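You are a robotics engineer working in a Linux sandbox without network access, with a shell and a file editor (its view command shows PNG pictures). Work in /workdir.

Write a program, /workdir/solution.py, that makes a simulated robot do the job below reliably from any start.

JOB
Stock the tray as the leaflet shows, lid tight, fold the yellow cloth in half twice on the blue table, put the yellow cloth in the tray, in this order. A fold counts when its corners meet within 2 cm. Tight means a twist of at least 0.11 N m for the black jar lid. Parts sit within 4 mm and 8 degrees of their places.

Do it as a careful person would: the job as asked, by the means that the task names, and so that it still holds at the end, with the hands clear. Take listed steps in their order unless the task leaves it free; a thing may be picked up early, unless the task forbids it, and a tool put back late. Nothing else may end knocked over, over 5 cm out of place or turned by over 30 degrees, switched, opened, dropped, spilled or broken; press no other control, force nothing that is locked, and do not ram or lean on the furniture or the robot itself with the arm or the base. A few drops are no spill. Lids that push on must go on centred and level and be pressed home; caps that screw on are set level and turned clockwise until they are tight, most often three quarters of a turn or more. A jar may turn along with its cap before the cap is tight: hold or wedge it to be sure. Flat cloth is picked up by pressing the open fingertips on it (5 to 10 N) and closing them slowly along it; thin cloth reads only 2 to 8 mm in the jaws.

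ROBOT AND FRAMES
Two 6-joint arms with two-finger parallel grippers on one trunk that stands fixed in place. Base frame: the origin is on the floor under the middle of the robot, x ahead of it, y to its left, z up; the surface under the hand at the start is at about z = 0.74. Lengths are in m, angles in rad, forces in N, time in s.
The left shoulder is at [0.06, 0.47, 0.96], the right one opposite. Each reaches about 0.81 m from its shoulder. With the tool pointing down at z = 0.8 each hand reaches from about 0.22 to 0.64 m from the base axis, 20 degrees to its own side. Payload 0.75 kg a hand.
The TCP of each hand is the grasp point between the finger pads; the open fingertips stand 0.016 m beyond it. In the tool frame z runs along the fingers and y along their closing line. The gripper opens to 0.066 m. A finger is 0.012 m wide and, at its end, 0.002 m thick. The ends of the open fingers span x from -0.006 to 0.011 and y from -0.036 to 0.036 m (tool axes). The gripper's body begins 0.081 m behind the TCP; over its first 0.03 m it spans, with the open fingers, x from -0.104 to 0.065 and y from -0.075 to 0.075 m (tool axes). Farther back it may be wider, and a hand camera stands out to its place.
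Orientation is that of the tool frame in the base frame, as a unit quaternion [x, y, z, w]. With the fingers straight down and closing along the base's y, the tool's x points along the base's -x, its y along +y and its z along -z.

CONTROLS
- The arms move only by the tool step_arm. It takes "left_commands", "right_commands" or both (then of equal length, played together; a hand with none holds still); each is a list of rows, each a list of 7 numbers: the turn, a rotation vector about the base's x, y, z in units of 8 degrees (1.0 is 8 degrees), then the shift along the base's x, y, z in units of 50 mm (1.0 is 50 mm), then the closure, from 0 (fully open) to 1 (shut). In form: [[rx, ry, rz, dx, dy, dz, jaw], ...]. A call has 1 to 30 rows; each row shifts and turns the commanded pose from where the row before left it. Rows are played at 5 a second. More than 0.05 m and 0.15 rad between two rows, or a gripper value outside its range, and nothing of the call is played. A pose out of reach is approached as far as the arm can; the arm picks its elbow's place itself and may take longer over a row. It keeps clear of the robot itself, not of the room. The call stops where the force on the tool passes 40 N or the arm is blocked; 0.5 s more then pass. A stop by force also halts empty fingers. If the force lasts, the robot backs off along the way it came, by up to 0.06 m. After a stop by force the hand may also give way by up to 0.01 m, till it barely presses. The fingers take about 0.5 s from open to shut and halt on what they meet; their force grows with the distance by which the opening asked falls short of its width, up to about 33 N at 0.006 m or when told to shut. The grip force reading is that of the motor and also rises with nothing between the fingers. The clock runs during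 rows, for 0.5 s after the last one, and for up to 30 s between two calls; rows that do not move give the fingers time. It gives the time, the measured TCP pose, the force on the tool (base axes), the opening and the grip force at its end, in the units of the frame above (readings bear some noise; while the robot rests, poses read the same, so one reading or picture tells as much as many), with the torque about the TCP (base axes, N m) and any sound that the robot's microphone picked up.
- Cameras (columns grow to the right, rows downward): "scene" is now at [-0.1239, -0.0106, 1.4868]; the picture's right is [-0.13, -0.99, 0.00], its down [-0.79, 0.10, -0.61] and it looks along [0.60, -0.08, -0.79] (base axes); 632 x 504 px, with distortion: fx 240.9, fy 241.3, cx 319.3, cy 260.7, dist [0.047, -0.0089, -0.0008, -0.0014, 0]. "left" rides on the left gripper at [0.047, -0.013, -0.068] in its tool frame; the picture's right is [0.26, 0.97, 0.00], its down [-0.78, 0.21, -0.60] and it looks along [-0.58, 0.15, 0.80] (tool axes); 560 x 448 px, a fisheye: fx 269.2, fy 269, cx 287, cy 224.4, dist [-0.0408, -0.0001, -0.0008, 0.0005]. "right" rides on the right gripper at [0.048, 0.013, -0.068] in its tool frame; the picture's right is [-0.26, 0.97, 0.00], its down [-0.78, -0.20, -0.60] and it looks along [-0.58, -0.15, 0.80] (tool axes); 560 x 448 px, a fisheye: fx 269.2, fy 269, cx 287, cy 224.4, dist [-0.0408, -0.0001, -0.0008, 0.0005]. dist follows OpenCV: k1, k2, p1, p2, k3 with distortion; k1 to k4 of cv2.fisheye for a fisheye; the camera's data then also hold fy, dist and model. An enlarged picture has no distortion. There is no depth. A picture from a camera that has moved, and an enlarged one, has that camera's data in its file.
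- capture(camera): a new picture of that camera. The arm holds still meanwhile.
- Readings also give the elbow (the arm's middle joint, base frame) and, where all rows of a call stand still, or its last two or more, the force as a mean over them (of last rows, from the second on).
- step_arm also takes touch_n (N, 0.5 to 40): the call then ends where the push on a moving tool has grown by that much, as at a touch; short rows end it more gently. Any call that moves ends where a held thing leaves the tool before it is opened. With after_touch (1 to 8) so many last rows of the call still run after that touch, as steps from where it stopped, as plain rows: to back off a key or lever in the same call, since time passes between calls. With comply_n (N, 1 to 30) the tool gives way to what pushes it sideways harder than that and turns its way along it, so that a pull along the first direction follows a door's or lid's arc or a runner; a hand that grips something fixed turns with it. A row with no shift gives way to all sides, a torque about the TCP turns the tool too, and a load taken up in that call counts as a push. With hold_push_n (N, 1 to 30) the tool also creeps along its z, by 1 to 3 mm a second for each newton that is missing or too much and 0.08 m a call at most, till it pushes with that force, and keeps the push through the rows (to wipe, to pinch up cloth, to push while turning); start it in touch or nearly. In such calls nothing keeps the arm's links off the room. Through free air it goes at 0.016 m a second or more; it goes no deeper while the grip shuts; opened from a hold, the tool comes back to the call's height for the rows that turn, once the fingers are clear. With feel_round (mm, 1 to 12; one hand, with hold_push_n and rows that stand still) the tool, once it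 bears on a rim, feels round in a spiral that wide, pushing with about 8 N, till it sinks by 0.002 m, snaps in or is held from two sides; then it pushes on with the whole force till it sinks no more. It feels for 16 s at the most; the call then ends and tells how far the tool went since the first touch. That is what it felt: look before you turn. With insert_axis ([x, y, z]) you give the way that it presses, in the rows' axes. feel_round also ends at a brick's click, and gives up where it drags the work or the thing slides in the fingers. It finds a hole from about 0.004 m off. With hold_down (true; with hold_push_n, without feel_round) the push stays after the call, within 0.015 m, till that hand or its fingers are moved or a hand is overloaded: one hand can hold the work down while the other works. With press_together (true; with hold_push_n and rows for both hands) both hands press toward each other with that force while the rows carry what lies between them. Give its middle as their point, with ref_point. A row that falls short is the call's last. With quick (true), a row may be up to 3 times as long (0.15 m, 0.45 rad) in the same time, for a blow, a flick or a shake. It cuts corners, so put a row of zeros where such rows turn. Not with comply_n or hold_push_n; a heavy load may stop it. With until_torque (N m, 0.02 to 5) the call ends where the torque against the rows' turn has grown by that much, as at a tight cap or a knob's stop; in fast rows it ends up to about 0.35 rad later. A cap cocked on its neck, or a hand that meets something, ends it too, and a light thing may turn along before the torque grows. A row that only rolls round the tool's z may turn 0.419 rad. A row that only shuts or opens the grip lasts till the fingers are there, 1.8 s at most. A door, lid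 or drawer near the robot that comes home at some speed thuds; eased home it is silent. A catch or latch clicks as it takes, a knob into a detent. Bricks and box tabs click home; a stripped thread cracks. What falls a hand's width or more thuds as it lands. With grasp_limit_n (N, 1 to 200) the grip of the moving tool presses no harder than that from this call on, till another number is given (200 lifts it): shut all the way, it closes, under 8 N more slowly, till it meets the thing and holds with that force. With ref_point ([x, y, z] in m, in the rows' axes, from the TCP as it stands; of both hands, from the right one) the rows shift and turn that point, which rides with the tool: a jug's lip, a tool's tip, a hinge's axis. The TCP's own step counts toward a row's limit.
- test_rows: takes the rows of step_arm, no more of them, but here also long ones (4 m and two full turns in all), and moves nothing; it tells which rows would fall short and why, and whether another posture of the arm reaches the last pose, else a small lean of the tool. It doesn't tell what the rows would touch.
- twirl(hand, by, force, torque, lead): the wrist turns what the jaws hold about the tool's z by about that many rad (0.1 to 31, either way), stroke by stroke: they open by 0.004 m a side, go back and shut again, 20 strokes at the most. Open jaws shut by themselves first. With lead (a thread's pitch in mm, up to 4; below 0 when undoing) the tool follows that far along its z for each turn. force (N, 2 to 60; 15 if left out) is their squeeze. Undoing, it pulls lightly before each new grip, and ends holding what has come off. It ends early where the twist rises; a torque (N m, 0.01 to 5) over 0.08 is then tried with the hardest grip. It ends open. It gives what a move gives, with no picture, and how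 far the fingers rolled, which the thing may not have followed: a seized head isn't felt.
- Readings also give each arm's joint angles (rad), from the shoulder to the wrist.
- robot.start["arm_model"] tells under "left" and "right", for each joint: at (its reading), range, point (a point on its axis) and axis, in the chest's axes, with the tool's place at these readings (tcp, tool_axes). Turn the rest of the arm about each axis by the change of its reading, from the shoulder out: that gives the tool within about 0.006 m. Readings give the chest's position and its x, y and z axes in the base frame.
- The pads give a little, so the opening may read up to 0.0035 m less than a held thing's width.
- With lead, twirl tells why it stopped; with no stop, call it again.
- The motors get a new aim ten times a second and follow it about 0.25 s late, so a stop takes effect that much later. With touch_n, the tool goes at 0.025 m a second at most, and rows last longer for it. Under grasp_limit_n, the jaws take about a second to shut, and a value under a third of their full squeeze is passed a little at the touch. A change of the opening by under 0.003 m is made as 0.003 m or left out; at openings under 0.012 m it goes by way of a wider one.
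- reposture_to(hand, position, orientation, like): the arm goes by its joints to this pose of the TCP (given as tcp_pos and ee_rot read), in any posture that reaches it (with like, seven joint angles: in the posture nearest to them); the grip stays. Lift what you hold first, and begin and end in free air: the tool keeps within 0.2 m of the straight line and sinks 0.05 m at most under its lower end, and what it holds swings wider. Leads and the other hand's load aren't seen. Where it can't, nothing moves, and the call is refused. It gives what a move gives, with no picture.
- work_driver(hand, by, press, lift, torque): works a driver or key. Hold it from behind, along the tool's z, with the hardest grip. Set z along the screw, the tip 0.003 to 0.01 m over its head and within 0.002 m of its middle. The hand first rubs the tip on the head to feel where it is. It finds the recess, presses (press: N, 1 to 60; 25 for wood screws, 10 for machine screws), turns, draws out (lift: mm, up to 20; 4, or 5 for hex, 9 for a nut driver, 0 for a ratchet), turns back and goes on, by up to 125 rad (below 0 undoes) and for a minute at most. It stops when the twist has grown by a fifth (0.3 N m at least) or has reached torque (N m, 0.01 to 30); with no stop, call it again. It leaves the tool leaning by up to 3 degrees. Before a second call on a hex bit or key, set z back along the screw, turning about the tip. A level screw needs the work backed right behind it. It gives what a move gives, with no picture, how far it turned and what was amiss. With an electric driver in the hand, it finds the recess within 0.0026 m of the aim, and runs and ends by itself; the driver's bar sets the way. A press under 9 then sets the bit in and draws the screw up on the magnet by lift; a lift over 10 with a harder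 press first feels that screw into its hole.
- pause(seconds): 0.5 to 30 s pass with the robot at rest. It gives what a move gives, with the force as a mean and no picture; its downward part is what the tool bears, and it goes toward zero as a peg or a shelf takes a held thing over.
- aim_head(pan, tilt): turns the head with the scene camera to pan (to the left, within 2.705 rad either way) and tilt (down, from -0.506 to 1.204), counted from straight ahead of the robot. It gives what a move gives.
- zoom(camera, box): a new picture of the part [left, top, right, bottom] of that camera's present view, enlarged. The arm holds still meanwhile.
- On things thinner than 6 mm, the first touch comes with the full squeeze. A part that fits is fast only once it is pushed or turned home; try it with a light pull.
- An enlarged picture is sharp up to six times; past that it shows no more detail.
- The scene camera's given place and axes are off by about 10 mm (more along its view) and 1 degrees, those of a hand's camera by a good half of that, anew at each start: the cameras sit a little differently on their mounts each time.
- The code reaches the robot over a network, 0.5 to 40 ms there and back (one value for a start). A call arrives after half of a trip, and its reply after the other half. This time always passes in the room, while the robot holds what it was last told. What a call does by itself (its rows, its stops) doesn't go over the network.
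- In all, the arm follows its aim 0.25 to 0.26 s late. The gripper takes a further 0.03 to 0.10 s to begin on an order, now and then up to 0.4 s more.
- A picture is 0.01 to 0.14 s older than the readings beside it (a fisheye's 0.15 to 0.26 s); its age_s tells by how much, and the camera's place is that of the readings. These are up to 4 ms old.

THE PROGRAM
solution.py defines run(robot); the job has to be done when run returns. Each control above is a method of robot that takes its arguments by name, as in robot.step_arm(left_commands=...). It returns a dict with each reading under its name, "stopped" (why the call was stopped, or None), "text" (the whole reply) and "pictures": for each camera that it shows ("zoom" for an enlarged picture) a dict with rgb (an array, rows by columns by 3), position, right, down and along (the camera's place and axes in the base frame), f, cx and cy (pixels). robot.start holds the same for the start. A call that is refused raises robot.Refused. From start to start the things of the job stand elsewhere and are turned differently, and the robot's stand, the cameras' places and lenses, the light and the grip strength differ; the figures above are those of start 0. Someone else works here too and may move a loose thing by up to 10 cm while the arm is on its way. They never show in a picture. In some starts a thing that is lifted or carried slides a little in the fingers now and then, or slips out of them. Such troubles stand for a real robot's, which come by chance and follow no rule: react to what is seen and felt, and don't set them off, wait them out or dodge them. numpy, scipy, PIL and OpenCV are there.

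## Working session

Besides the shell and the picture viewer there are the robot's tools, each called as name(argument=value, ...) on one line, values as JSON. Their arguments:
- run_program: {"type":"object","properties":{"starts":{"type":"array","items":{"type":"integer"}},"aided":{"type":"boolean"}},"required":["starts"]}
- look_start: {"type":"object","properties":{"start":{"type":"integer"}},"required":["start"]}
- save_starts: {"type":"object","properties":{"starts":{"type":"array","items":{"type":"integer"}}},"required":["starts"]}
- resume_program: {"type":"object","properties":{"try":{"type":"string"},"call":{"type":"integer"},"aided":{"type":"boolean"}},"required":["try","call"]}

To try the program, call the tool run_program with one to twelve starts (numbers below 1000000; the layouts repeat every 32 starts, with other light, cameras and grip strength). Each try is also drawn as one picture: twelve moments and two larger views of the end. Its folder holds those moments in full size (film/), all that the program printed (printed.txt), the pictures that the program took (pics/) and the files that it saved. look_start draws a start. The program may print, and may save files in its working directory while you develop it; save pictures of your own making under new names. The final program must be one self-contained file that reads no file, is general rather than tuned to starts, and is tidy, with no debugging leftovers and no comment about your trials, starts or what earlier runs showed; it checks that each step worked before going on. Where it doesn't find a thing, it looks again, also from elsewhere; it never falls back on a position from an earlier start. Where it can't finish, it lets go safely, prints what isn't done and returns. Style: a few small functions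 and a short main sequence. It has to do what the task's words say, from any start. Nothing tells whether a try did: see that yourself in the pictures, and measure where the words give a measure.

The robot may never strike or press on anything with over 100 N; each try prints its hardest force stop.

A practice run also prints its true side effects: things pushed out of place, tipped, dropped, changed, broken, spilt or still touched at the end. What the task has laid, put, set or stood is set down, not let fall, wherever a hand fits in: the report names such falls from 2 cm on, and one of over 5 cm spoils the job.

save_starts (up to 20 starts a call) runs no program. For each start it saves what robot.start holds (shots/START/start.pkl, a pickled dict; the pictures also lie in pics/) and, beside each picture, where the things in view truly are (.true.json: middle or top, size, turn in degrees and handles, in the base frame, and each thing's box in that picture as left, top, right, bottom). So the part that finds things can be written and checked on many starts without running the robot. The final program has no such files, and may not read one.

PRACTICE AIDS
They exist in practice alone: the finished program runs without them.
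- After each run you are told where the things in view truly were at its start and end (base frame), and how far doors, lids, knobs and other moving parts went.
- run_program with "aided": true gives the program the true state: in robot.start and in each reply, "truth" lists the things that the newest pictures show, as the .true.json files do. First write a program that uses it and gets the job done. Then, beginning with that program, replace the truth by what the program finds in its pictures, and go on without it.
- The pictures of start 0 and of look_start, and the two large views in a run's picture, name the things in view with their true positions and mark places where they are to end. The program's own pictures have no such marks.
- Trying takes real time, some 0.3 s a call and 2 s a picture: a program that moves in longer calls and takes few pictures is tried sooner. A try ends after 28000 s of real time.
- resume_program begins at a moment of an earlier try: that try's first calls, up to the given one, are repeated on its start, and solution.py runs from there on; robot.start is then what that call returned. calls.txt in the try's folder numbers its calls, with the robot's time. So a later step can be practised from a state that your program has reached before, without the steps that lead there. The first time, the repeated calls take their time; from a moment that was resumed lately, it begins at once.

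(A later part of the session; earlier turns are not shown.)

```bash
cd /workdir; for s in 0 1 2 3; do echo "=== $s"; grep -E "variant|step|partners|spot|closed|pinch|lay|trailing" runs/016_start$s/log.txt | grep -v "\] move" | cut -c1-220; done
```

```text
=== 0
[75 t=118] variant {'still': 1}
[77 t=118] step 0 0
[80 t=124] spot left [0.4422 0.337  0.742 ] 0.3 (array([-2., -3.,  0.]), np.float64(1.5))
[87 t=132] closed [ 0.3  1.6 -0. ]
[90 t=133] pinch left [0.4403 0.3337 0.742 ] 151 [ 0.  0. -1.] width 0.0018 inner [0.4703 0.3179 0.7412] tips [0.4648 0.3182 0.7567] truth ([[0.503, 0.199, 0.741], [0.463, 0.322, 0.758], [0.588, 0.252, 0.767], [0.619, 0.
[95 t=145] partners [(np.float64(3.6), np.float64(0.34)), (np.float64(3.6), np.float64(0.38)), (np.float64(6.7), np.float64(0.35))]
[95 t=145] step 3 0
[98 t=152] spot right [0.2898 0.0239 0.742 ] 2.6 None
[101 t=157] spot right [ 0.4221 -0.0328  0.742 ] 2.6 (array([ 0.,  1., -0.]), 0.0)
[107 t=164] closed [ 6.5 -3.   0.1]
[110 t=166] pinch right [ 0.4221 -0.0318  0.742 ] -76 [ 0.  0. -1.] width 0.002 inner [0.4141 0.0001 0.741 ] tips [0.4066 0.0019 0.7509] truth ([[0.44, 0.192, 0.741], [0.579, 0.268, 0.764], [0.542, 0.141, 0.742], [0.334,
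[110 t=166] lay 0.3115764688143511 0.2557882344071756
[113 t=171] snap lay ([[0.175, 0.1, 0.783], [0.217, 0.253, 1.026], [0.217, 0.032, 0.851], [0.23, -0.128, 0.993]], 0.26) [('left', array([0.216, 0.251, 1.024]), 0.0018), ('right', array([ 0.215, -0.066,  1.023]), 0.002)] 
[115 t=175] snap lay ([[0.267, 0.095, 0.741], [0.512, 0.251, 0.801], [0.383, 0.03, 0.741], [0.502, -0.107, 0.744]], 0.61) [('left', array([0.511, 0.247, 0.8  ]), 0.0018), ('right', array([ 0.513, -0.065,  0.8  ]), 0.002)
[120 t=181] partners [(np.float64(2.2), np.float64(0.32)), (np.float64(2.2), np.float64(0.37)), (np.float64(0.5), np.float64(0.3)), (np.float64(4.5), np.float64(0.32))]
[120 t=181] step 4 1
[123 t=188] spot right [0.2661 0.0957 0.742 ] 0.2 (array([ 1., -2.,  0.]), np.float64(0.5))
[130 t=196] closed [-9.5  6.3 -0.2]
[133 t=197] pinch right [0.2675 0.0937 0.742 ] 171 [ 0.03  0.17 -0.98] width 0.0017 inner [0.2999 0.0917 0.7423] tips [0.3073 0.0775 0.746 ] truth ([[0.298, 0.074, 0.743], [0.524, 0.249, 0.761], [0.383, 0.03, 0.741], [0.
[133 t=197] lay 0.26968571464309476 0.19853294456914988
[136 t=202] snap lay ([[0.218, -0.114, 1.06], [0.221, 0.173, 1.074], [0.175, 0.19, 0.787], [0.206, -0.118, 0.788]], 0.16) [('left', array([0.221, 0.17 , 1.072]), 0.0018), ('right', array([ 0.215, -0.1  ,  1.064]), 0.0016
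[138 t=207] snap lay ([[0.562, -0.109, 0.8], [0.56, 0.174, 0.802], [0.299, 0.173, 0.742], [0.324, -0.14, 0.741]], 0.83) [('left', array([0.56 , 0.169, 0.801]), 0.0018), ('right', array([ 0.559, -0.097,  0.805]), 0.0016)]
[143 t=215] step edge 2
[147 t=225] spot left [0.2972 0.173  0.742 ] 0.4 (array([ 1., -1.,  0.]), np.float64(0.3))
[154 t=234] closed [-2.4 -0.3 -0.2]
[157 t=235] pinch left [0.2978 0.1721 0.742 ] 139 [-0. -0. -1.] width 0.0017 inner [0.3236 0.1508 0.7408] tips [0.3232 0.1555 0.7564] truth ([[0.575, -0.116, 0.745], [0.553, 0.187, 0.754], [0.322, 0.157, 0.772], [0.32, -
[160 t=241] spot right [ 0.3209 -0.142   0.742 ] 0.3 (array([-3.,  3.,  0.]), np.float64(0.3))
[168 t=250] closed [-7.2  1.9  0.1]
[171 t=251] pinch right [ 0.3179 -0.1387  0.742 ] -137 [-0.  0. -1.] width 0.0026 inner [ 0.3471 -0.1262  0.7412] tips [ 0.35   -0.1292  0.7556] truth ([[0.569, -0.119, 0.745], [0.555, 0.185, 0.754], [0.324, 0.155, 0.776
[171 t=251] lay 0.272 0.1996900872476025
[174 t=255] snap lay ([[0.191, -0.104, 0.776], [0.227, 0.194, 0.796], [0.211, 0.173, 1.087], [0.214, -0.102, 1.069]], 0.15) [('left', array([0.212, 0.172, 1.07 ]), 0.0017), ('right', array([ 0.212, -0.097,  1.068]), 0.00
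[176 t=260] snap lay ([[0.289, -0.096, 0.741], [0.317, 0.211, 0.741], [0.559, 0.176, 0.815], [0.564, -0.106, 0.804]], 0.84) [('left', array([0.561, 0.173, 0.801]), 0.0017), ('right', array([ 0.561, -0.103,  0.805]), 0.00
[177 t=260] trailing [(array([ 0.2858, -0.0961,  0.742 ]), np.float64(0.6), 7)] 1
[182 t=269] partners [(np.float64(2.5), np.float64(0.34)), (np.float64(2.5), np.float64(0.34)), (np.float64(4.3), np.float64(0.26)), (np.float64(5.2), np.float64(0.29))]
[182 t=269] step 3 1
[185 t=275] spot right [ 0.2881 -0.0063  0.742 ] 1.5 (array([ 5.,  0., -0.]), 0.0)
[192 t=283] closed [-8.8  4.8 -0.1]
[195 t=285] pinch right [ 0.2931 -0.0063  0.742 ] 178 [ 0.  0. -1.] width 0.002 inner [ 0.3248 -0.0066  0.7411] tips [ 0.3317 -0.0131  0.7515] truth ([[0.287, -0.078, 0.741], [0.318, 0.204, 0.741], [0.572, 0.174, 0.772],
[195 t=285] lay 0.3061743297742678 0.2530871648871339
[198 t=289] snap lay ([[0.26, -0.119, 0.982], [0.199, 0.04, 0.85], [0.215, 0.243, 1.037], [0.25, 0.081, 0.777]], 0.2) [('left', array([0.215, 0.242, 1.021]), 0.0017), ('right', array([ 0.219, -0.062,  1.018]), 0.002)] No
[200 t=294] snap lay ([[0.508, -0.134, 0.792], [0.379, 0.036, 0.742], [0.514, 0.246, 0.816], [0.302, 0.086, 0.741]], 0.44) [('left', array([0.514, 0.243, 0.8  ]), 0.0017), ('right', array([ 0.511, -0.066,  0.805]), 0.002
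[205 t=302] partners [(np.float64(2.2), np.float64(0.33)), (np.float64(2.2), np.float64(0.34)), (np.float64(2.9), np.float64(0.27)), (np.float64(10.1), np.float64(0.35))]
[205 t=302] step 3 2
[208 t=308] spot right [ 0.4464 -0.0891  0.742 ] 1.2 (array([ 3.,  4., -0.]), 0.0)
[215 t=316] closed [ 1.   0.2 -0.2]
[218 t=318] pinch right [ 0.4494 -0.0851  0.742 ] -130 [ 0. -0. -1.] width 0.0021 inner [ 0.4712 -0.0579  0.7412] tips [ 0.4663 -0.0638  0.748 ] truth ([[0.486, -0.128, 0.741], [0.383, 0.035, 0.742], [0.527, 0.245, 0.775
[218 t=318] lay 0.30494635458021774 0.2524731772901089
[221 t=322] snap lay ([[0.207, -0.105, 0.995], [0.181, 0.011, 0.914], [0.211, 0.242, 1.04], [0.224, 0.01, 0.845]], 0.23) [('left', array([0.211, 0.24 , 1.023]), 0.0017), ('right', array([ 0.217, -0.059,  1.024]), 0.0021)
[223 t=326] snap lay ([[0.512, -0.12, 0.773], [0.41, 0.018, 0.742], [0.515, 0.247, 0.815], [0.343, 0.038, 0.741]], 0.35) [('left', array([0.516, 0.244, 0.8  ]), 0.0017), ('right', array([ 0.511, -0.067,  0.798]), 0.002)]
[228 t=332] step 0 3
[232 t=338] step 0 3
[235 t=345] spot left [0.3422 0.0396 0.742 ] 0.9 (array([-2., -3.,  0.]), np.float64(0.4))
[242 t=353] closed [-6.6 -3.4 -0.3]
[245 t=355] pinch left [0.3404 0.0366 0.742 ] -180 [ 0. -0. -1.] width 0.002 inner [0.3731 0.0354 0.7412] tips [0.3781 0.0421 0.7568] truth ([[0.541, -0.127, 0.741], [0.411, 0.019, 0.742], [0.554, 0.255, 0.741], [0.378, 
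[250 t=366] partners [(np.float64(6.2), np.float64(0.22)), (np.float64(8.9), np.float64(0.35)), (np.float64(11.4), np.float64(0.35))]
[250 t=366] step 0 0
[254 t=371] step 0 0
[257 t=378] spot left [0.629 0.243 0.742] 2.0 (array([-11., -11.,   0.]), np.float64(4.2))
[264 t=386] closed [6.1 2.1 0.2]
[267 t=388] pinch left [0.6181 0.2316 0.742 ] 2 [ 0.01 -0.17 -0.98] width 0.0022 inner [0.5882 0.229  0.7428] tips [0.577  0.2308 0.7469] truth ([[0.556, 0.084, 0.741], [0.378, -0.016, 0.749], [0.424, 0.144, 0.746], [0.5
[272 t=398] partners [(np.float64(6.4), np.float64(0.28)), (np.float64(8.7), np.float64(0.34)), (np.float64(10.1), np.float64(0.34))]
[272 t=398] step 1 0
[275 t=404] spot right [0.3905 0.0608 0.742 ] 3.8 (array([-4.,  0.,  0.]), np.float64(3.0))
[281 t=412] closed [-6.6  6.3 -0.1]
[284 t=413] pinch right [0.3861 0.061  0.742 ] -179 [-0.01  0.34 -0.94] width 0.0029 inner [0.4197 0.0628 0.7435] tips [0.4213 0.0519 0.7478] truth ([[0.46, 0.223, 0.741], [0.438, -0.037, 0.749], [0.47, 0.081, 0.741], [0
[284 t=413] lay 0.26100064026580905 0.23050032013290453
[287 t=418] snap lay ([[0.175, 0.195, 0.802], [0.211, -0.104, 0.844], [0.236, -0.065, 0.965], [0.186, 0.191, 1.031]], 0.21) [('left', array([0.213, 0.198, 1.022]), 0.002), ('right', array([ 0.217, -0.063,  1.024]), 0.002
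[289 t=422] snap lay ([[0.324, 0.2, 0.741], [0.359, -0.102, 0.75], [0.484, -0.081, 0.753], [0.488, 0.194, 0.807]], 0.61) [('left', array([0.516, 0.199, 0.801]), 0.002), ('right', array([ 0.512, -0.064,  0.8  ]), 0.0027)]
[295 t=433] partners [(np.float64(2.7), np.float64(0.2)), (np.float64(5.5), np.float64(0.29))]
[295 t=433] step 1 1
[298 t=438] spot right [ 0.56  -0.091  0.742] 3.6 None
=== 1
[76 t=112] variant {'still': 1}
[78 t=112] step 0 0
[81 t=117] spot left [0.615 0.229 0.742] 1.0 (array([-1., -6.,  0.]), np.float64(0.9))
[88 t=125] closed [  2.5 -10.7  -0.1]
[91 t=127] pinch left [0.6143 0.2229 0.742 ] -83 [ 0.17  0.02 -0.98] width 0.0023 inner [0.6118 0.2542 0.7432] tips [0.6049 0.2655 0.7458] truth ([[0.503, 0.285, 0.741], [0.478, 0.409, 0.769], [0.589, 0.332, 0.764], [0.6
[96 t=138] partners [(np.float64(7.3), np.float64(0.21)), (np.float64(6.1), np.float64(0.29)), (np.float64(8.0), np.float64(0.33)), (np.float64(10.3), np.float64(0.35)), (np.float64(10.4), np.float64(0.27))]
[96 t=138] step 1 0
[99 t=144] spot right [0.3645 0.0599 0.742 ] 3.9 (array([-1.,  3.,  0.]), np.float64(4.7))
[106 t=153] closed [-6.6  5.8 -0. ]
[109 t=154] pinch right [0.3636 0.0625 0.742 ] 170 [ 0.06  0.34 -0.94] width 0.0035 inner [0.3978 0.0614 0.7449] tips [0.398  0.0465 0.7457] truth ([[0.355, 0.097, 0.756], [0.432, -0.017, 0.741], [0.465, 0.018, 0.759], [
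[109 t=154] lay 0.26946510135800955 0.23473255067900478
[112 t=158] snap lay ([[0.181, 0.179, 0.752], [0.247, -0.073, 0.833], [0.276, -0.062, 0.966], [0.224, 0.201, 1.025]], 0.23) [('left', array([0.217, 0.204, 1.025]), 0.002), ('right', array([ 0.216, -0.062,  1.024]), 0.003
[114 t=163] snap lay ([[0.236, 0.154, 0.741], [0.372, -0.104, 0.741], [0.581, -0.064, 0.75], [0.518, 0.203, 0.798]], 0.84) [('left', array([0.512, 0.204, 0.8  ]), 0.002), ('right', array([ 0.516, -0.071,  0.803]), 0.0032
[119 t=172] partners [(np.float64(1.9), np.float64(0.28))]
[119 t=172] step 1 1
[122 t=177] spot right [ 0.5824 -0.0681  0.742 ] 0.9 (array([-1., -1.,  0.]), np.float64(2.8))
[129 t=185] closed [ 9.9 -4.  -0.1]
[132 t=187] pinch right [ 0.5817 -0.0691  0.742 ] -34 [ 0.19  0.28 -0.94] width 0.0023 inner [ 0.5574 -0.0487  0.7435] tips [ 0.5438 -0.0525  0.7442] truth ([[0.238, 0.156, 0.741], [0.372, -0.104, 0.741], [0.548, -0.047,
[132 t=187] lay 0.2523866387478167 0.19198280708082793
[135 t=192] snap lay ([[0.199, 0.194, 0.795], [0.219, -0.102, 0.784], [0.223, -0.097, 1.069], [0.223, 0.153, 1.068]], 0.21) [('left', array([0.216, 0.156, 1.068]), 0.002), ('right', array([ 0.218, -0.099,  1.072]), 0.002
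[137 t=196] snap lay ([[0.281, 0.193, 0.741], [0.283, -0.119, 0.741], [0.564, -0.098, 0.797], [0.565, 0.151, 0.799]], 0.94) [('left', array([0.559, 0.153, 0.8  ]), 0.002), ('right', array([ 0.56 , -0.104,  0.8  ]), 0.002
[142 t=203] step edge 2
[146 t=211] spot left [0.279 0.192 0.742] 0.0 (array([ 3., -1.,  0.]), np.float64(0.4))
[153 t=219] closed [-2.7  2.3  0. ]
[156 t=221] pinch left [0.282  0.1912 0.742 ] 135 [-0. -0. -1.] width 0.0026 inner [0.305  0.1661 0.7397] tips [0.3057 0.1678 0.7597] truth ([[0.306, 0.173, 0.761], [0.278, -0.112, 0.741], [0.589, -0.107, 0.741], [0.579,
[159 t=227] spot right [ 0.2769 -0.1223  0.742 ] 0.5 (array([-3.,  7.,  0.]), np.float64(0.5))
[165 t=234] closed [-4.2 -0.7  0.1]
[168 t=236] pinch right [ 0.2739 -0.1153  0.742 ] -140 [-0.  0. -1.] width 0.002 inner [ 0.2987 -0.0936  0.7403] tips [ 0.3001 -0.0975  0.7566] truth ([[0.308, 0.171, 0.764], [0.305, -0.096, 0.757], [0.586, -0.11, 0.741]
[168 t=236] lay 0.272 0.2017894877069196
[171 t=240] snap lay ([[0.214, 0.176, 1.072], [0.221, -0.101, 1.068], [0.216, -0.117, 0.792], [0.2, 0.17, 0.794]], 0.15) [('left', array([0.213, 0.172, 1.071]), 0.0026), ('right', array([ 0.215, -0.1  ,  1.068]), 0.002)]
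[173 t=244] snap lay ([[0.561, 0.178, 0.798], [0.564, -0.1, 0.799], [0.32, -0.128, 0.752], [0.307, 0.169, 0.745]], 0.85) [('left', array([0.561, 0.173, 0.798]), 0.0026), ('right', array([ 0.56 , -0.103,  0.8  ]), 0.002)]
[174 t=244] trailing [] 0
[179 t=253] partners [(np.float64(4.5), np.float64(0.3)), (np.float64(5.8), np.float64(0.38)), (np.float64(5.8), np.float64(0.34)), (np.float64(10.0), np.float64(0.26))]
[179 t=253] step 2 1
[182 t=259] spot right [ 0.3102 -0.0404  0.742 ] 4.8 (array([ 0.,  0., -0.]), 0.0)
[189 t=267] closed [-5.3  4.4  0.1]
[192 t=269] pinch right [ 0.3102 -0.0404  0.742 ] -176 [-0.  0. -1.] width 0.0023 inner [ 0.3427 -0.0382  0.7403] tips [ 0.3463 -0.0462  0.7513] truth ([[0.572, 0.177, 0.757], [0.57, -0.104, 0.744], [0.326, -0.123, 0.751
[192 t=269] lay 0.3097169859120289 0.2548584929560145
[195 t=273] snap lay ([[0.218, 0.248, 1.024], [0.225, 0.084, 0.788], [0.231, -0.123, 0.98], [0.193, 0.036, 0.871]], 0.21) [('left', array([0.217, 0.244, 1.022]), 0.0026), ('right', array([ 0.211, -0.065,  1.022]), 0.0023
[197 t=278] snap lay ([[0.512, 0.249, 0.799], [0.291, 0.075, 0.741], [0.531, -0.112, 0.749], [0.391, 0.029, 0.743]], 0.51) [('left', array([0.513, 0.244, 0.8  ]), 0.0026), ('right', array([ 0.517, -0.067,  0.802]), 0.002
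[202 t=286] partners [(np.float64(2.4), np.float64(0.29)), (np.float64(4.3), np.float64(0.32)), (np.float64(4.3), np.float64(0.38)), (np.float64(8.7), np.float64(0.27)), (np.float64(8.7), np.float64(0.41))]
[202 t=286] step 3 2
[205 t=293] spot right [0.2882 0.0736 0.742 ] 1.2 (array([ 4., -2.,  0.]), np.float64(4.4))
[212 t=301] closed [-6.8  4.7 -0.2]
[215 t=303] pinch right [0.2919 0.0712 0.742 ] 178 [ 0.    0.17 -0.98] width 0.0029 inner [0.3244 0.0736 0.7416] tips [0.3296 0.0608 0.7461] truth ([[0.524, 0.248, 0.76], [0.331, 0.062, 0.745], [0.496, -0.146, 0.741], [0
[215 t=303] lay 0.26037728877622096 0.19597813209503007
[218 t=307] snap lay ([[0.215, 0.166, 1.072], [0.218, -0.101, 1.072], [0.215, -0.122, 0.797], [0.272, 0.072, 0.827]], 0.12) [('left', array([0.213, 0.163, 1.071]), 0.0026), ('right', array([ 0.213, -0.101,  1.072]), 0.00
[220 t=312] snap lay ([[0.562, 0.165, 0.799], [0.567, -0.097, 0.799], [0.315, -0.126, 0.751], [0.358, 0.148, 0.741]], 0.72) [('left', array([0.562, 0.16 , 0.8  ]), 0.0026), ('right', array([ 0.562, -0.099,  0.801]), 0.00
[225 t=321] step 0 3
[229 t=327] step 0 3
[232 t=332] spot left [0.37  0.173 0.742] 3.1 (array([-3., -4.,  0.]), np.float64(2.2))
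[239 t=340] closed [0.1 4.5 0.3]
[242 t=341] pinch left [0.3666 0.1692 0.742 ] 101 [ 0.  0. -1.] width 0.0023 inner [0.3742 0.1365 0.7399] tips [0.3698 0.137  0.7567] truth ([[0.588, 0.161, 0.745], [0.576, -0.105, 0.742], [0.315, -0.126, 0.751], [0.349,
[247 t=352] partners [(np.float64(6.1), np.float64(0.34)), (np.float64(6.1), np.float64(0.33)), (np.float64(10.0), np.float64(0.21))]
[247 t=352] step 2 0
[250 t=358] spot right [ 0.4608 -0.05    0.742 ] 5.1 None
[253 t=363] spot right [0.3353 0.0456 0.742 ] 5.1 None
[256 t=368] partners [(np.float64(6.3), np.float64(0.34)), (np.float64(6.3), np.float64(0.33)), (np.float64(9.9), np.float64(0.21))]
[256 t=368] step 2 1
[259 t=373] spot right [ 0.4608 -0.0511  0.742 ] 5.3 None
[262 t=378] spot right [0.334  0.0455 0.742 ] 5.3 None
[265 t=383] partners [(np.float64(6.4), np.float64(0.34)), (np.float64(6.4), np.float64(0.33)), (np.float64(10.0), np.float64(0.21))]
[265 t=383] step 2 2
[268 t=389] spot right [ 0.4608 -0.0517  0.742 ] 5.4 None
[271 t=394] spot right [0.3332 0.0453 0.742 ] 5.4 None
[274 t=399] step 0 3
=== 2
[75 t=117] variant {'still': 0}
[77 t=117] step 0 0
[80 t=122] spot left [0.5166 0.2272 0.742 ] 0.5 (array([-1., -1.,  0.]), np.float64(0.7))
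< truncated lines 144-156 >
...ips [0.4456 0.0154 0.7477] truth ([[0.446, 0.016, 0.761], [0.456, 0.023, 0.742], [0.405, 0.149, 0.744], [0
[131 t=210] lay 0.2593892687340725 0.19060511027784913
[134 t=214] snap lay ([[0.222, -0.097, 1.081], [0.19, -0.099, 0.781], [0.177, 0.207, 0.804], [0.218, 0.158, 1.069]], 0.17) [('left', array([0.218, 0.161, 1.075]), 0.0023), ('right', array([ 0.216, -0.099,  1.067]), 0.001
[136 t=219] snap lay ([[0.564, -0.101, 0.815], [0.274, -0.113, 0.741], [0.286, 0.198, 0.741], [0.566, 0.155, 0.793]], 0.93) [('left', array([0.567, 0.156, 0.8  ]), 0.0023), ('right', array([ 0.562, -0.105,  0.802]), 0.00
[141 t=225] step edge 1
[145 t=234] spot left [0.2878 0.2015 0.742 ] 0.4 (array([ 1., -3.,  0.]), np.float64(0.4))
[152 t=245] closed [-11.1  13.2  -0.2]
[155 t=246] pinch left [0.2892 0.1989 0.742 ] 130 [-0. -0. -1.] width 0.002 inner [0.3112 0.1737 0.7398] tips [0.2941 0.1923 0.7579] truth ([[0.575, -0.109, 0.746], [0.261, -0.095, 0.741], [0.294, 0.195, 0.769], [0.57, 0
[158 t=253] spot right [ 0.275  -0.1122  0.742 ] 0.8 None
[161 t=258] partners [(np.float64(2.3), np.float64(0.35)), (np.float64(2.3), np.float64(0.36)), (np.float64(1.6), np.float64(0.29)), (np.float64(3.7), np.float64(0.3))]
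[161 t=258] step 3 1
[164 t=265] spot right [ 0.2607 -0.0921  0.742 ] 0.8 (array([ 2., -2.,  0.]), np.float64(0.9))
[171 t=274] closed [-14.3 -10.8   0.1]
[174 t=276] pinch right [ 0.2632 -0.0939  0.742 ] -140 [-0.  0. -1.] width 0.002 inner [ 0.2877 -0.0716  0.7403] tips [ 0.2695 -0.0871  0.7573] truth ([[0.559, -0.119, 0.745], [0.268, -0.087, 0.758], [0.292, 0.195, 0.771
[174 t=276] lay 0.26399687698171564 0.1929089144016707
[177 t=280] snap lay ([[0.211, -0.124, 0.793], [0.221, -0.106, 1.068], [0.224, 0.17, 1.081], [0.235, 0.166, 0.802]], 0.14) [('left', array([0.223, 0.168, 1.07 ]), 0.002), ('right', array([ 0.221, -0.105,  1.067]), 0.002)
[179 t=285] snap lay ([[0.308, -0.125, 0.741], [0.561, -0.1, 0.8], [0.56, 0.166, 0.807], [0.311, 0.186, 0.741]], 0.83) [('left', array([0.561, 0.162, 0.798]), 0.002), ('right', array([ 0.563, -0.102,  0.801]), 0.002)] No
[185 t=296] step edge 2
[189 t=303] spot left [0.3147 0.1858 0.742 ] 1.4 (array([-2., -1.,  0.]), np.float64(2.9))
[195 t=310] closed [-11.   10.8   0.3]
[198 t=312] pinch left [0.3127 0.185  0.742 ] 134 [-0. -0. -1.] width 0.002 inner [0.3362 0.1613 0.7394] tips [0.3162 0.1801 0.7554] truth ([[0.295, -0.111, 0.741], [0.56, -0.095, 0.743], [0.551, 0.193, 0.771], [0.312, 0
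[201 t=318] spot right [ 0.3085 -0.1235  0.742 ] 0.7 None
[204 t=320] partners [(np.float64(0.9), np.float64(0.29)), (np.float64(4.6), np.float64(0.33)), (np.float64(4.6), np.float64(0.35)), (np.float64(8.3), np.float64(0.28))]
[204 t=320] step 3 1
[207 t=327] spot right [ 0.294  -0.1087  0.742 ] 0.4 (array([ 2., -1.,  0.]), np.float64(0.5))
[214 t=340] closed [-13.4 -10.7   0.1]
[217 t=342] pinch right [ 0.296 -0.11   0.742] -137 [-0.  0. -1.] width 0.0023 inner [ 0.3215 -0.0877  0.7405] tips [ 0.3006 -0.1017  0.7548] truth ([[0.297, -0.1, 0.757], [0.539, -0.106, 0.743], [0.539, 0.181, 0.771], [
[217 t=342] lay 0.2678202237664927 0.19482058779405925
[220 t=346] snap lay ([[0.215, -0.102, 1.068], [0.199, -0.092, 0.8], [0.225, 0.2, 0.788], [0.217, 0.174, 1.071]], 0.12) [('left', array([0.22 , 0.175, 1.067]), 0.002), ('right', array([ 0.217, -0.102,  1.066]), 0.0023)] 
[222 t=351] snap lay ([[0.56, -0.101, 0.802], [0.303, -0.093, 0.741], [0.327, 0.214, 0.744], [0.563, 0.166, 0.802]], 0.83) [('left', array([0.568, 0.166, 0.8  ]), 0.002), ('right', array([ 0.563, -0.104,  0.802]), 0.0023
[228 t=362] partners [(np.float64(2.0), np.float64(0.25)), (np.float64(3.9), np.float64(0.34)), (np.float64(3.9), np.float64(0.32)), (np.float64(4.9), np.float64(0.29))]
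[228 t=362] step 3 2
[231 t=368] spot right [ 0.3056 -0.0031  0.742 ] 2.9 (array([ 2., -1., -0.]), 0.0)
[237 t=381] closed [-16.7   2.8  -0.3]
[240 t=383] pinch right [ 0.3076 -0.0041  0.742 ] 179 [ 0.  0. -1.] width 0.002 inner [ 0.3432 -0.0019  0.7408] tips [ 0.3132 -0.0096  0.7496] truth ([[0.527, -0.118, 0.746], [0.285, -0.084, 0.741], [0.309, 0.204, 0.744]
[240 t=383] lay 0.2849865087473353 0.24249325437366764
[243 t=388] snap lay ([[0.252, 0.061, 0.792], [0.204, -0.093, 0.984], [0.164, 0.032, 0.852], [0.221, 0.224, 1.026]], 0.22) [('left', array([0.22 , 0.226, 1.022]), 0.002), ('right', array([ 0.213, -0.062,  1.024]), 0.002)
[245 t=392] snap lay ([[0.355, 0.013, 0.744], [0.507, -0.108, 0.764], [0.354, 0.026, 0.751], [0.516, 0.218, 0.802]], 0.4) [('left', array([0.517, 0.22 , 0.8  ]), 0.002), ('right', array([ 0.519, -0.065,  0.801]), 0.002)]
[251 t=404] step 0 3
[255 t=412] step 0 3
[258 t=418] spot left [0.3312 0.0322 0.742 ] 1.7 (array([ 1., -0.,  0.]), np.float64(2.9))
[264 t=426] closed [-16.8  -4.2  -0.3]
[267 t=428] pinch left [0.332  0.0321 0.742 ] -173 [ 0. -0. -1.] width 0.002 inner [0.3652 0.0333 0.7415] tips [0.339  0.0384 0.7487] truth ([[0.338, 0.012, 0.749], [0.516, -0.133, 0.755], [0.339, 0.034, 0.758], [0.514, 
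[272 t=439] partners [(np.float64(6.3), np.float64(0.24))]
[272 t=439] step 1 0
[275 t=445] spot right [0.3871 0.1182 0.742 ] 3.1 (array([-2.,  1.,  0.]), np.float64(3.1))
[284 t=460] closed [-14.5   1.5  -0.7]
[287 t=462] pinch right [0.3848 0.1197 0.742 ] -175 [-0.05  0.59 -0.81] width 0.0039 inner [0.4197 0.1251 0.7468] tips [0.3933 0.1131 0.7466] truth ([[0.572, 0.242, 0.782], [0.424, 0.1, 0.772], [0.585, 0.253, 0.778], [0.
[287 t=462] lay 0.2089968849040048 0.2044984424520024
[290 t=467] snap lay ([[0.246, 0.143, 1.038], [0.259, 0.192, 0.791], [0.229, 0.157, 1.037], [0.214, -0.054, 1.016]], 0.17) [('left', array([0.222, 0.154, 1.026]), 0.002), ('right', array([ 0.215, -0.053,  1.023]), 0.0023
[292 t=471] snap lay ([[0.543, 0.138, 0.805], [0.313, 0.167, 0.752], [0.523, 0.152, 0.807], [0.512, -0.064, 0.793]], 0.37) [('left', array([0.518, 0.147, 0.798]), 0.002), ('right', array([ 0.514, -0.067,  0.803]), 0.0023
=== 3
[79 t=132] variant {'still': 1}
[81 t=132] step 0 0
[84 t=136] spot left [0.4437 0.4445 0.742 ] 2.3 (array([-11.,  -4.,   0.]), np.float64(0.5))
[91 t=144] closed [-3.2  4.   0.3]
[94 t=146] pinch left [0.4332 0.4401 0.742 ] 129 [ 0.  0. -1.] width 0.002 inner [0.4548 0.4152 0.7436] tips [0.455  0.4107 0.7604] truth ([[0.484, 0.29, 0.741], [0.446, 0.406, 0.781], [0.562, 0.339, 0.776], [0.616, 0.25
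[99 t=157] partners [(np.float64(6.8), np.float64(0.27)), (np.float64(6.8), np.float64(0.39)), (np.float64(8.9), np.float64(0.3))]
[99 t=157] step 2 0
[102 t=163] spot right [ 0.365  -0.0607  0.742 ] 5.8 None
[105 t=167] spot right [0.4967 0.011  0.742 ] 5.8 (array([-2.,  0., -0.]), 0.0)
[113 t=176] closed [12.6 -3.3  0.2]
[116 t=177] pinch right [0.4947 0.011  0.742 ] -28 [ 0.22  0.42 -0.88] width 0.0073 inner [0.4686 0.0268 0.7445] tips [0.4516 0.0254 0.7447] truth ([[0.391, 0.089, 0.763], [0.578, 0.263, 0.787], [0.474, 0.104, 0.741], [0
[116 t=177] lay 0.26499008520486184 0.23249504260243092
[119 t=182] snap lay ([[0.169, -0.015, 0.838], [0.217, 0.203, 1.044], [0.208, 0.041, 0.791], [0.274, -0.081, 0.944]], 0.22) [('left', array([0.223, 0.204, 1.02 ]), 0.002), ('right', array([ 0.22 , -0.059,  1.021]), 0.007
[121 t=186] snap lay ([[0.356, -0.004, 0.743], [0.515, 0.205, 0.821], [0.325, 0.052, 0.741], [0.499, -0.08, 0.741]], 0.4) [('left', array([0.522, 0.207, 0.8  ]), 0.002), ('right', array([ 0.523, -0.061,  0.802]), 0.0072)
[126 t=195] partners [(np.float64(1.1), np.float64(0.25)), (np.float64(5.9), np.float64(0.34)), (np.float64(13.0), np.float64(0.32))]
[126 t=195] step 2 1
[129 t=201] spot right [0.3296 0.0537 0.742 ] 0.1 (array([ 0., -3.,  0.]), np.float64(0.5))
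[136 t=209] closed [-7.2  4.1 -0. ]
[139 t=211] pinch right [0.3298 0.0505 0.742 ] 169 [ 0.03  0.17 -0.98] width 0.0 inner [0.3637 0.0468 0.7419] tips [0.3661 0.0367 0.7461] truth ([[0.349, -0.004, 0.742], [0.526, 0.203, 0.78], [0.324, 0.053, 0.741], [0.49
[142 t=215] spot right [ 0.5413 -0.1338  0.742 ] 2.5 (array([-9., -2.,  0.]), np.float64(1.4))
[150 t=224] closed [ 4.9 -4.4  0.1]
[153 t=226] pinch right [ 0.5322 -0.136   0.742 ] -73 [ 0.17 -0.02 -0.98] width 0.0038 inner [ 0.5354 -0.1003  0.7424] tips [ 0.5212 -0.1056  0.7465] truth ([[0.353, -0.01, 0.742], [0.527, 0.203, 0.78], [0.325, 0.049, 0.
[153 t=226] lay 0.30618437996714537 0.2530921899835727
[156 t=230] snap lay ([[0.078, 0.029, 0.904], [0.22, 0.247, 1.048], [0.176, 0.116, 0.786], [0.196, -0.072, 0.986]], 0.37) [('left', array([0.226, 0.249, 1.024]), 0.002), ('right', array([ 0.218, -0.057,  1.022]), 0.0036)
[158 t=234] snap lay ([[0.343, 0.023, 0.741], [0.516, 0.243, 0.822], [0.314, 0.116, 0.741], [0.506, -0.062, 0.764]], 0.48) [('left', array([0.523, 0.246, 0.8  ]), 0.002), ('right', array([ 0.522, -0.06 ,  0.802]), 0.0036
[163 t=241] partners [(np.float64(0.8), np.float64(0.29)), (np.float64(2.9), np.float64(0.25)), (np.float64(6.9), np.float64(0.32)), (np.float64(8.1), np.float64(0.34))]
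[163 t=241] step 3 2
[166 t=248] spot right [0.3492 0.0248 0.742 ] 0.2 (array([-1., -2.,  0.]), np.float64(0.2))
[173 t=256] closed [-5.   2.9 -0.1]
[176 t=257] pinch right [0.3486 0.0228 0.742 ] -168 [-0.  0. -1.] width 0.0023 inner [0.3823 0.0314 0.7415] tips [0.3835 0.0211 0.7473] truth ([[0.379, 0.021, 0.751], [0.526, 0.242, 0.782], [0.312, 0.119, 0.741], [0.499,
[176 t=257] lay 0.261064877517313 0.1905324387586565
[179 t=261] snap lay ([[0.215, -0.098, 1.074], [0.219, 0.162, 1.095], [0.196, 0.196, 0.792], [0.202, -0.09, 0.809]], 0.18) [('left', array([0.224, 0.163, 1.072]), 0.002), ('right', array([ 0.219, -0.097,  1.071]), 0.0023
[181 t=266] snap lay ([[0.561, -0.104, 0.804], [0.559, 0.162, 0.82], [0.308, 0.188, 0.741], [0.305, -0.118, 0.741]], 0.83) [('left', array([0.568, 0.161, 0.799]), 0.002), ('right', array([ 0.566, -0.103,  0.801]), 0.0023
[187 t=277] step edge 3
[191 t=287] spot left [0.313  0.1909 0.742 ] 1.0 (array([ 1., -1.,  0.]), np.float64(1.3))
[198 t=295] closed [-4.2  3.5  0.2]
[201 t=296] pinch left [0.3135 0.1903 0.742 ] 135 [-0. -0. -1.] width 0.0062 inner [0.3387 0.1661 0.7418] tips [0.3372 0.167  0.7581] truth ([[0.551, -0.12, 0.744], [0.554, 0.185, 0.765], [0.332, 0.17, 0.775], [0.304, -0
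[204 t=302] spot right [ 0.3089 -0.1153  0.742 ] 1.2 (array([ 2., -1.,  0.]), np.float64(2.2))
[210 t=310] closed [-2.5  1.6 -0.2]
[213 t=311] pinch right [ 0.3106 -0.1167  0.742 ] -144 [-0.  0. -1.] width 0.0025 inner [ 0.3369 -0.0974  0.7409] tips [ 0.3385 -0.0993  0.7571] truth ([[0.55, -0.12, 0.743], [0.554, 0.185, 0.765], [0.334, 0.168, 0.778],
[213 t=311] lay 0.272 0.19418990857065752
[216 t=315] snap lay ([[0.226, -0.139, 0.79], [0.217, 0.172, 0.768], [0.218, 0.177, 1.085], [0.218, -0.1, 1.068]], 0.12) [('left', array([0.223, 0.174, 1.067]), 0.0062), ('right', array([ 0.222, -0.099,  1.068]), 0.0025)
[218 t=320] snap lay ([[0.307, -0.149, 0.741], [0.281, 0.163, 0.742], [0.561, 0.172, 0.813], [0.564, -0.102, 0.8]], 0.85) [('left', array([0.568, 0.168, 0.798]), 0.0062), ('right', array([ 0.568, -0.102,  0.801]), 0.0025
[219 t=320] trailing [(array([0.2862, 0.1663, 0.742 ]), np.float64(0.3), 7)] 1
[225 t=331] partners [(np.float64(0.6), np.float64(0.29)), (np.float64(9.4), np.float64(0.29))]
[225 t=331] step 1 1
[228 t=338] spot right [0.287  0.1665 0.742 ] 0.1 (array([-1., -3.,  0.]), np.float64(0.9))
[234 t=345] closed [-6.4  9.9  0. ]
[237 t=347] pinch right [0.2863 0.1634 0.742 ] 143 [ 0.28  0.38 -0.88] width 0.0025 inner [0.3136 0.1455 0.7437] tips [0.3158 0.1319 0.7437] truth ([[0.298, -0.138, 0.741], [0.312, 0.134, 0.741], [0.571, 0.17, 0.773], [0
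[237 t=347] lay 0.26417643120899426 0.19208821560449713
[240 t=352] snap lay ([[0.196, -0.131, 0.797], [0.216, -0.095, 1.067], [0.219, 0.165, 1.086], [0.219, 0.149, 0.799]], 0.15) [('left', array([0.228, 0.167, 1.068]), 0.0062), ('right', array([ 0.22 , -0.094,  1.071]), 0.00
[242 t=357] snap lay ([[0.309, -0.139, 0.747], [0.563, -0.104, 0.797], [0.556, 0.163, 0.817], [0.305, 0.164, 0.741]], 0.83) [('left', array([0.568, 0.164, 0.801]), 0.0062), ('right', array([ 0.567, -0.104,  0.801]), 0.00
[248 t=368] partners [(np.float64(3.6), np.float64(0.35)), (np.float64(3.6), np.float64(0.35)), (np.float64(5.7), np.float64(0.29)), (np.float64(10.5), np.float64(0.26)), (np.float64(10.6), np.float64(0.26))]
[248 t=368] step 3 2
[251 t=374] spot right [ 0.2978 -0.0474  0.742 ] 2.6 (array([ 8.,  0., -0.]), 0.0)
[258 t=382] closed [-5.9  4.2 -0.1]
[261 t=384] pinch right [ 0.3058 -0.0474  0.742 ] -171 [-0.  0. -1.] width 0.0026 inner [ 0.3392 -0.0406  0.7405] tips [ 0.3441 -0.0493  0.7535] truth ([[0.304, -0.124, 0.745], [0.564, -0.112, 0.745], [0.567, 0.16, 0.776
[261 t=384] lay 0.31312421963850307 0.25656210981925154
[264 t=388] snap lay ([[0.213, -0.122, 0.986], [0.256, 0.09, 0.81], [0.221, 0.253, 1.04], [0.215, 0.048, 0.864]], 0.22) [('left', array([0.225, 0.256, 1.022]), 0.0023), ('right', array([ 0.218, -0.057,  1.02 ]), 0.0026)]
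[266 t=393] snap lay ([[0.541, -0.101, 0.753], [0.373, 0.077, 0.741], [0.519, 0.25, 0.814], [0.4, 0.042, 0.742]], 0.38) [('left', array([0.524, 0.254, 0.799]), 0.0023), ('right', array([ 0.522, -0.064,  0.803]), 0.0026)]
[272 t=404] step 0 3
[276 t=410] step 0 3
[279 t=416] spot left [0.574 0.273 0.742] 5.6 (array([-4., -9.,  0.]), np.float64(7.6))
[286 t=423] closed [5.1 9.  0.1]
[289 t=425] pinch left [0.57  0.264 0.742] 65 [ 0. -0. -1.] width 0.002 inner [0.5591 0.2324 0.7436] tips [0.5461 0.2256 0.7505] truth ([[0.538, -0.106, 0.743], [0.375, 0.078, 0.741], [0.535, 0.225, 0.755], [0.401, 0.043
[294 t=436] partners [(np.float64(4.6), np.float64(0.38)), (np.float64(4.6), np.float64(0.31)), (np.float64(7.2), np.float64(0.3)), (np.float64(7.2), np.float64(0.41))]
[294 t=436] step 2 0
[297 t=441] spot right [ 0.4422 -0.0945  0.742 ] 3.6 None
[300 t=446] spot right [0.3838 0.0316 0.742 ] 3.6 None
[303 t=449] partners [(np.float64(4.6), np.float64(0.38)), (np.float64(4.6), np.float64(0.31)), (np.float64(7.1), np.float64(0.3)), (np.float64(7.1), np.float64(0.41))]
[303 t=449] step 2 1
[306 t=454] spot right [ 0.4423 -0.0946  0.742 ] 3.6 None
[309 t=459] spot right [0.3837 0.0316 0.742 ] 3.6 (array([-18.,   0.,  -0.]), 0.0)
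[316 t=467] closed [-8.2  5.9  0.2]
[319 t=468] pinch right [0.3657 0.0316 0.742 ] 166 [ 0.04  0.17 -0.98] width 0.0027 inner [0.3972 0.0254 0.7426] tips [0.4042 0.0153 0.7511] truth ([[0.369, -0.063, 0.741], [0.488, 0.111, 0.743], [0.575, 0.262, 0.768], [
[319 t=468] lay 0.3022469738222918 0.25112348691114594
[322 t=472] snap lay ([[0.204, -0.137, 0.925], [0.218, 0.122, 0.794], [0.216, 0.241, 1.031], [0.195, 0.016, 0.914]], 0.18) [('left', array([0.226, 0.243, 1.025]), 0.002), ('right', array([ 0.222, -0.058,  1.026]), 0.0027
[324 t=477] snap lay ([[0.448, -0.15, 0.741], [0.316, 0.116, 0.75], [0.51, 0.24, 0.801], [0.433, 0.012, 0.745]], 0.54) [('left', array([0.52 , 0.241, 0.796]), 0.002), ('right', array([ 0.522, -0.061,  0.799]), 0.0027)] N
[329 t=487] partners [(np.float64(7.2), np.float64(0.33)), (np.float64(14.9), np.float64(0.24)), (np.float64(15.0), np.float64(0.24))]
[329 t=487] step 0 2
```

```bash
cd /workdir; cat dev/snaps.py; cat dev/harness.py; cat exp/cloth2.py; ls runs/016_start0 | head -80
```

```text
import sys,glob,cv2,numpy as np
# snaps.py run cols scale starts...
run,cols,scale=sys.argv[1],int(sys.argv[2]),float(sys.argv[3]); imgs=[]
for s in sys.argv[4:]:
    s,_,rng=s.partition(':'); fs=sorted(glob.glob(f'/workdir/runs/{run}_start{s}*/*_snap.png'.replace(f'{s}*',s)))
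    if rng: a,b=rng.split('-'); fs=fs[int(a):int(b)]
    for f in fs:
        i=cv2.imread(f); i=cv2.resize(i,None,fx=scale,fy=scale,interpolation=cv2.INTER_AREA); cv2.putText(i,s,(4,i.shape[0]-6),0,0.7,(0,255,255),2); imgs.append(i)
h=max(i.shape[0] for i in imgs); w=max(i.shape[1] for i in imgs); out=np.zeros((h*-(-len(imgs)//cols),w*cols,3),np.uint8)
for k,i in enumerate(imgs): out[k//cols*h:k//cols*h+i.shape[0],k%cols*w:k%cols*w+i.shape[1]]=i
cv2.imwrite('/tmp/m.png',out); print(out.shape,len(imgs))
import pickle, time, os, sys, traceback
np.set_printoptions(precision=4, suppress=True, linewidth=200)
REC = None
def trace(*a):
    if REC: REC.log(*a)
    elif os.environ.get('TRACE'): print(*a)
def keep(name, thing):
    if REC: pickle.dump(thing, open(f'{REC.n:04d}_{name}.pkl', 'wb'))
def draw(name, image):
    if REC: cv2.imwrite(f'{REC.n:04d}_{name}.png', np.uint8(np.clip(image, 0, 255))[..., ::-1])
def truth(name):
    return REC.truth.get(name)
class Rec:
    def __init__(s, robot):
        global REC
        REC = s; s.truth = {}
        s._r = robot; s.Refused = robot.Refused; s.start = robot.start; s.n = 0; s.t0 = time.time()
        s.f = open('log.pkl', 'wb'); s.txt = open('log.txt', 'w'); s._dump('start', {}, robot.start); s.last = robot.start
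    def _dump(s, name, kw, r):
        q = {k: v for k, v in r.items() if k != 'pictures'}
        q['pictures'] = {k: {a: b for a, b in v.items() if a != 'rgb'} for k, v in r.get('pictures', {}).items()}
        for k, v in r.get('pictures', {}).items(): cv2.imwrite(f'p{s.n:04d}_{k}.png', np.asarray(v['rgb'])[..., ::-1], [cv2.IMWRITE_PNG_COMPRESSION, 1])
        for t in r.get('truth', None) or []: s.truth[t['name']] = t
        pickle.dump((s.n, name, kw, q), s.f); s.f.flush()
    def log(s, *a):
        print(f'[{s.n} t={s.last.get("time", 0):.0f}]', *a, file=s.txt, flush=True)
    def __getattr__(s, name):
        fn = getattr(s._r, name)
        def call(**kw):
            r = fn(**kw); s.n += 1; s._dump(name, kw, r)
            if 'time' in r: s.last = r
            return r
        return call

def checkpoint(b, name):
    import copy
    robot = b.robot; b.robot = None
    for a in b.arms: a.robot = None; a.reply = {k: v for k, v in a.reply.items() if k != 'pictures'}
    head = b.head; b.head = dict(head, rgb=np.zeros(np.shape(head['rgb']), np.uint8))
    import zlib
    plain = lambda o: dict(o.__dict__)
    state = dict(plain(b), arms=None, left=plain(b.left), right=plain(b.right), tray=b.tray.pose, parts=[p.pose for p in b.parts], loose=[p.name for p in b.loose], truth=REC.truth)
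    open(f'{REC.n:04d}_{name}.state', 'wb').write(zlib.compress(pickle.dumps(state)))
    b.robot = robot; b.head = head
    for a in b.arms: a.robot = robot
def restore(robot, blob):
    import zlib, base64
    state = pickle.loads(zlib.decompress(base64.b64decode(blob) if isinstance(blob, str) else blob))
    b = Bench.__new__(Bench); b.__dict__.update(state); b.robot = robot
    if REC: REC.truth = {**state['truth'], **REC.truth}
    for side in ('left', 'right'):
        a = Arm.__new__(Arm); a.__dict__.update(state[side]); a.robot = robot; setattr(b, side, a)
    b.arms = (b.left, b.right); b.tray = Tray(state['tray']); b.parts = make_parts()
    for p, pose in zip(b.parts, state['parts']): p.pose = pose
    b.loose = [p for p in b.parts if p.name in state['loose']]
    return b
def report(*names):
    for n in names or ('white tester jar','black jar lid','tester spray','orange roll-on','massage stick','wooden tray'):
        t=truth(n)
        if t: trace('truth',{k:v for k,v in t.items() if k not in('box','size','foot_top_z')})
def cloth_truth(arm=None):
    t=truth('yellow cloth')
    if not t: return None
    return np.array(t['own_corners']).round(3).tolist(), t['lies_open']
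def snap(b,name,outline=None):
    if not REC: return
    v=b.look(b.spot(0.18,0.28 if name=='spread' else 0.1,0.08 if name in('hang','lay') else 0),0.3 if name in('spread','lay') else 0.22); t=truth('yellow cloth')
    trace('snap',name,cloth_truth(),[(a.side,fingertips(a).round(3),a.width) for a in b.arms],outline and round(outline.share,3))
    img=np.uint8(v.rgb).copy(); px=lambda p:tuple(int(round(u)) for u in v.project(p))
    if outline:
        for p in outline.points[::4]: cv2.circle(img,px(p),0,(255,0,255),-1)
        for tip in outline.tips():
            cv2.circle(img,px(tip.at),4,(255,0,0) if tip.doubt<1.5 else (0,0,0),1); cv2.putText(img,f'{tip.doubt:.1f}',px(tip.at+tip.out*0.015),0,0.4,(255,255,255),1,cv2.LINE_AA)
    for k,c in enumerate(t['own_corners'] if t else []):
        cv2.circle(img,px(c),2,(0,255,0),-1); cv2.putText(img,f'{k}',px(np.add(c,(-0.02,0.0,0))),0,0.45,(0,255,0),1,cv2.LINE_AA)
    cv2.putText(img,f'{REC.n} {name} {t and t["lies_open"]}',(3,16),0,0.6,(255,255,255),2,cv2.LINE_AA)
    draw('snap',img)
def clear_table(b):
    b.survey(b.parts[0]); b.heap=b.heap
    for part in sorted([p for p in b.parts if p.pose is not None],key=lambda p:-p.height*(p.pose[2,2]>0.5)):
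        things=b.obstacles(part)
        c,arm,hand=min(((effort(a,h,opening(part),things)+abs(l)/15,a,h) for a in b.arms for l,h in holds(part,part.pose)[::2]),key=lambda c:c[0])
        if c==np.inf: continue
        other=b.left if arm is b.right else b.right; b.park(other)
        arm.closure=1-opening(part,0.025)/OPEN
        b.travel(arm,arm.within_reach(raised(hand,0.07))); arm.move(raised(hand,0.02),hand); arm.grip(0,3)
        arm.move(arm.within_reach(raised(hand,0.12)),tool((b.desk[0,3]-0.045,0.15*arm.sign,0.87),bearing(-hand[:3,0])),speed=0.24); arm.grip(OPEN,2)
        part.pose=None
    b.loose=[]; b.heap=np.zeros((0,3))
VARIANT={}
def run(robot):
    robot=Rec(robot); b=Bench(robot)
    b.park(); b.find_tray(); b.calibrate(); b.map_table(); clear_table(b); b.park()
    checkpoint(b,'clear')
    k=int(round(robot.start['left_tcp_pos'][0]*1e4)); VARIANT['still']=[1,0,1][k%3]; trace('variant',VARIANT)
    try:
        first_fold(b); checkpoint(b,'fold1'); second_fold(b); checkpoint(b,'fold2'); stow(b); b.park(); snap(b,'end')
    except Trouble as e: print(e)
0075_clear.state
0077_snap.png
0095_snap.png
0113_snap.png
0115_snap.png
0120_snap.png
0136_snap.png
0138_snap.png
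0143_snap.png
0174_snap.png
0176_snap.png
0182_snap.png
0198_snap.png
0200_snap.png
0205_snap.png
0221_snap.png
0223_snap.png
0228_snap.png
0232_snap.png
0250_snap.png
0254_snap.png
0272_snap.png
0287_snap.png
0289_snap.png
0295_snap.png
calls.txt
film
film.png
log.pkl
log.txt
p0000_left.png
p0000_right.png
p0000_scene.png
p0004_scene.png
p0005_zoom.png
p0008_left.png
p0011_left.png
p0014_left.png
p0017_left.png
p0020_left.png
p0023_left.png
p0027_right.png
p0030_right.png
p0033_right.png
p0036_right.png
p0040_right.png
p0043_right.png
p0045_scene.png
p0046_zoom.png
p0047_zoom.png
p0048_zoom.png
p0076_zoom.png
p0077_zoom.png
p0080_left.png
p0090_left.png
p0094_zoom.png
p0095_zoom.png
p0098_right.png
p0101_right.png
p0110_right.png
p0113_zoom.png
p0115_zoom.png
p0119_zoom.png
p0120_zoom.png
p0123_right.png
p0133_right.png
p0136_zoom.png
p0138_zoom.png
p0142_zoom.png
p0143_zoom.png
p0147_left.png
p0157_left.png
p0160_right.png
p0171_right.png
p0174_zoom.png
p0176_zoom.png
p0177_zoom.png
p0181_zoom.png
p0182_zoom.png
p0185_right.png
```

```bash
cd /workdir; python3 dev/snaps.py 016 5 0.6 0:5-11 1:4-11 2:4-14
```

```text
(1510, 1895, 3) 23
```

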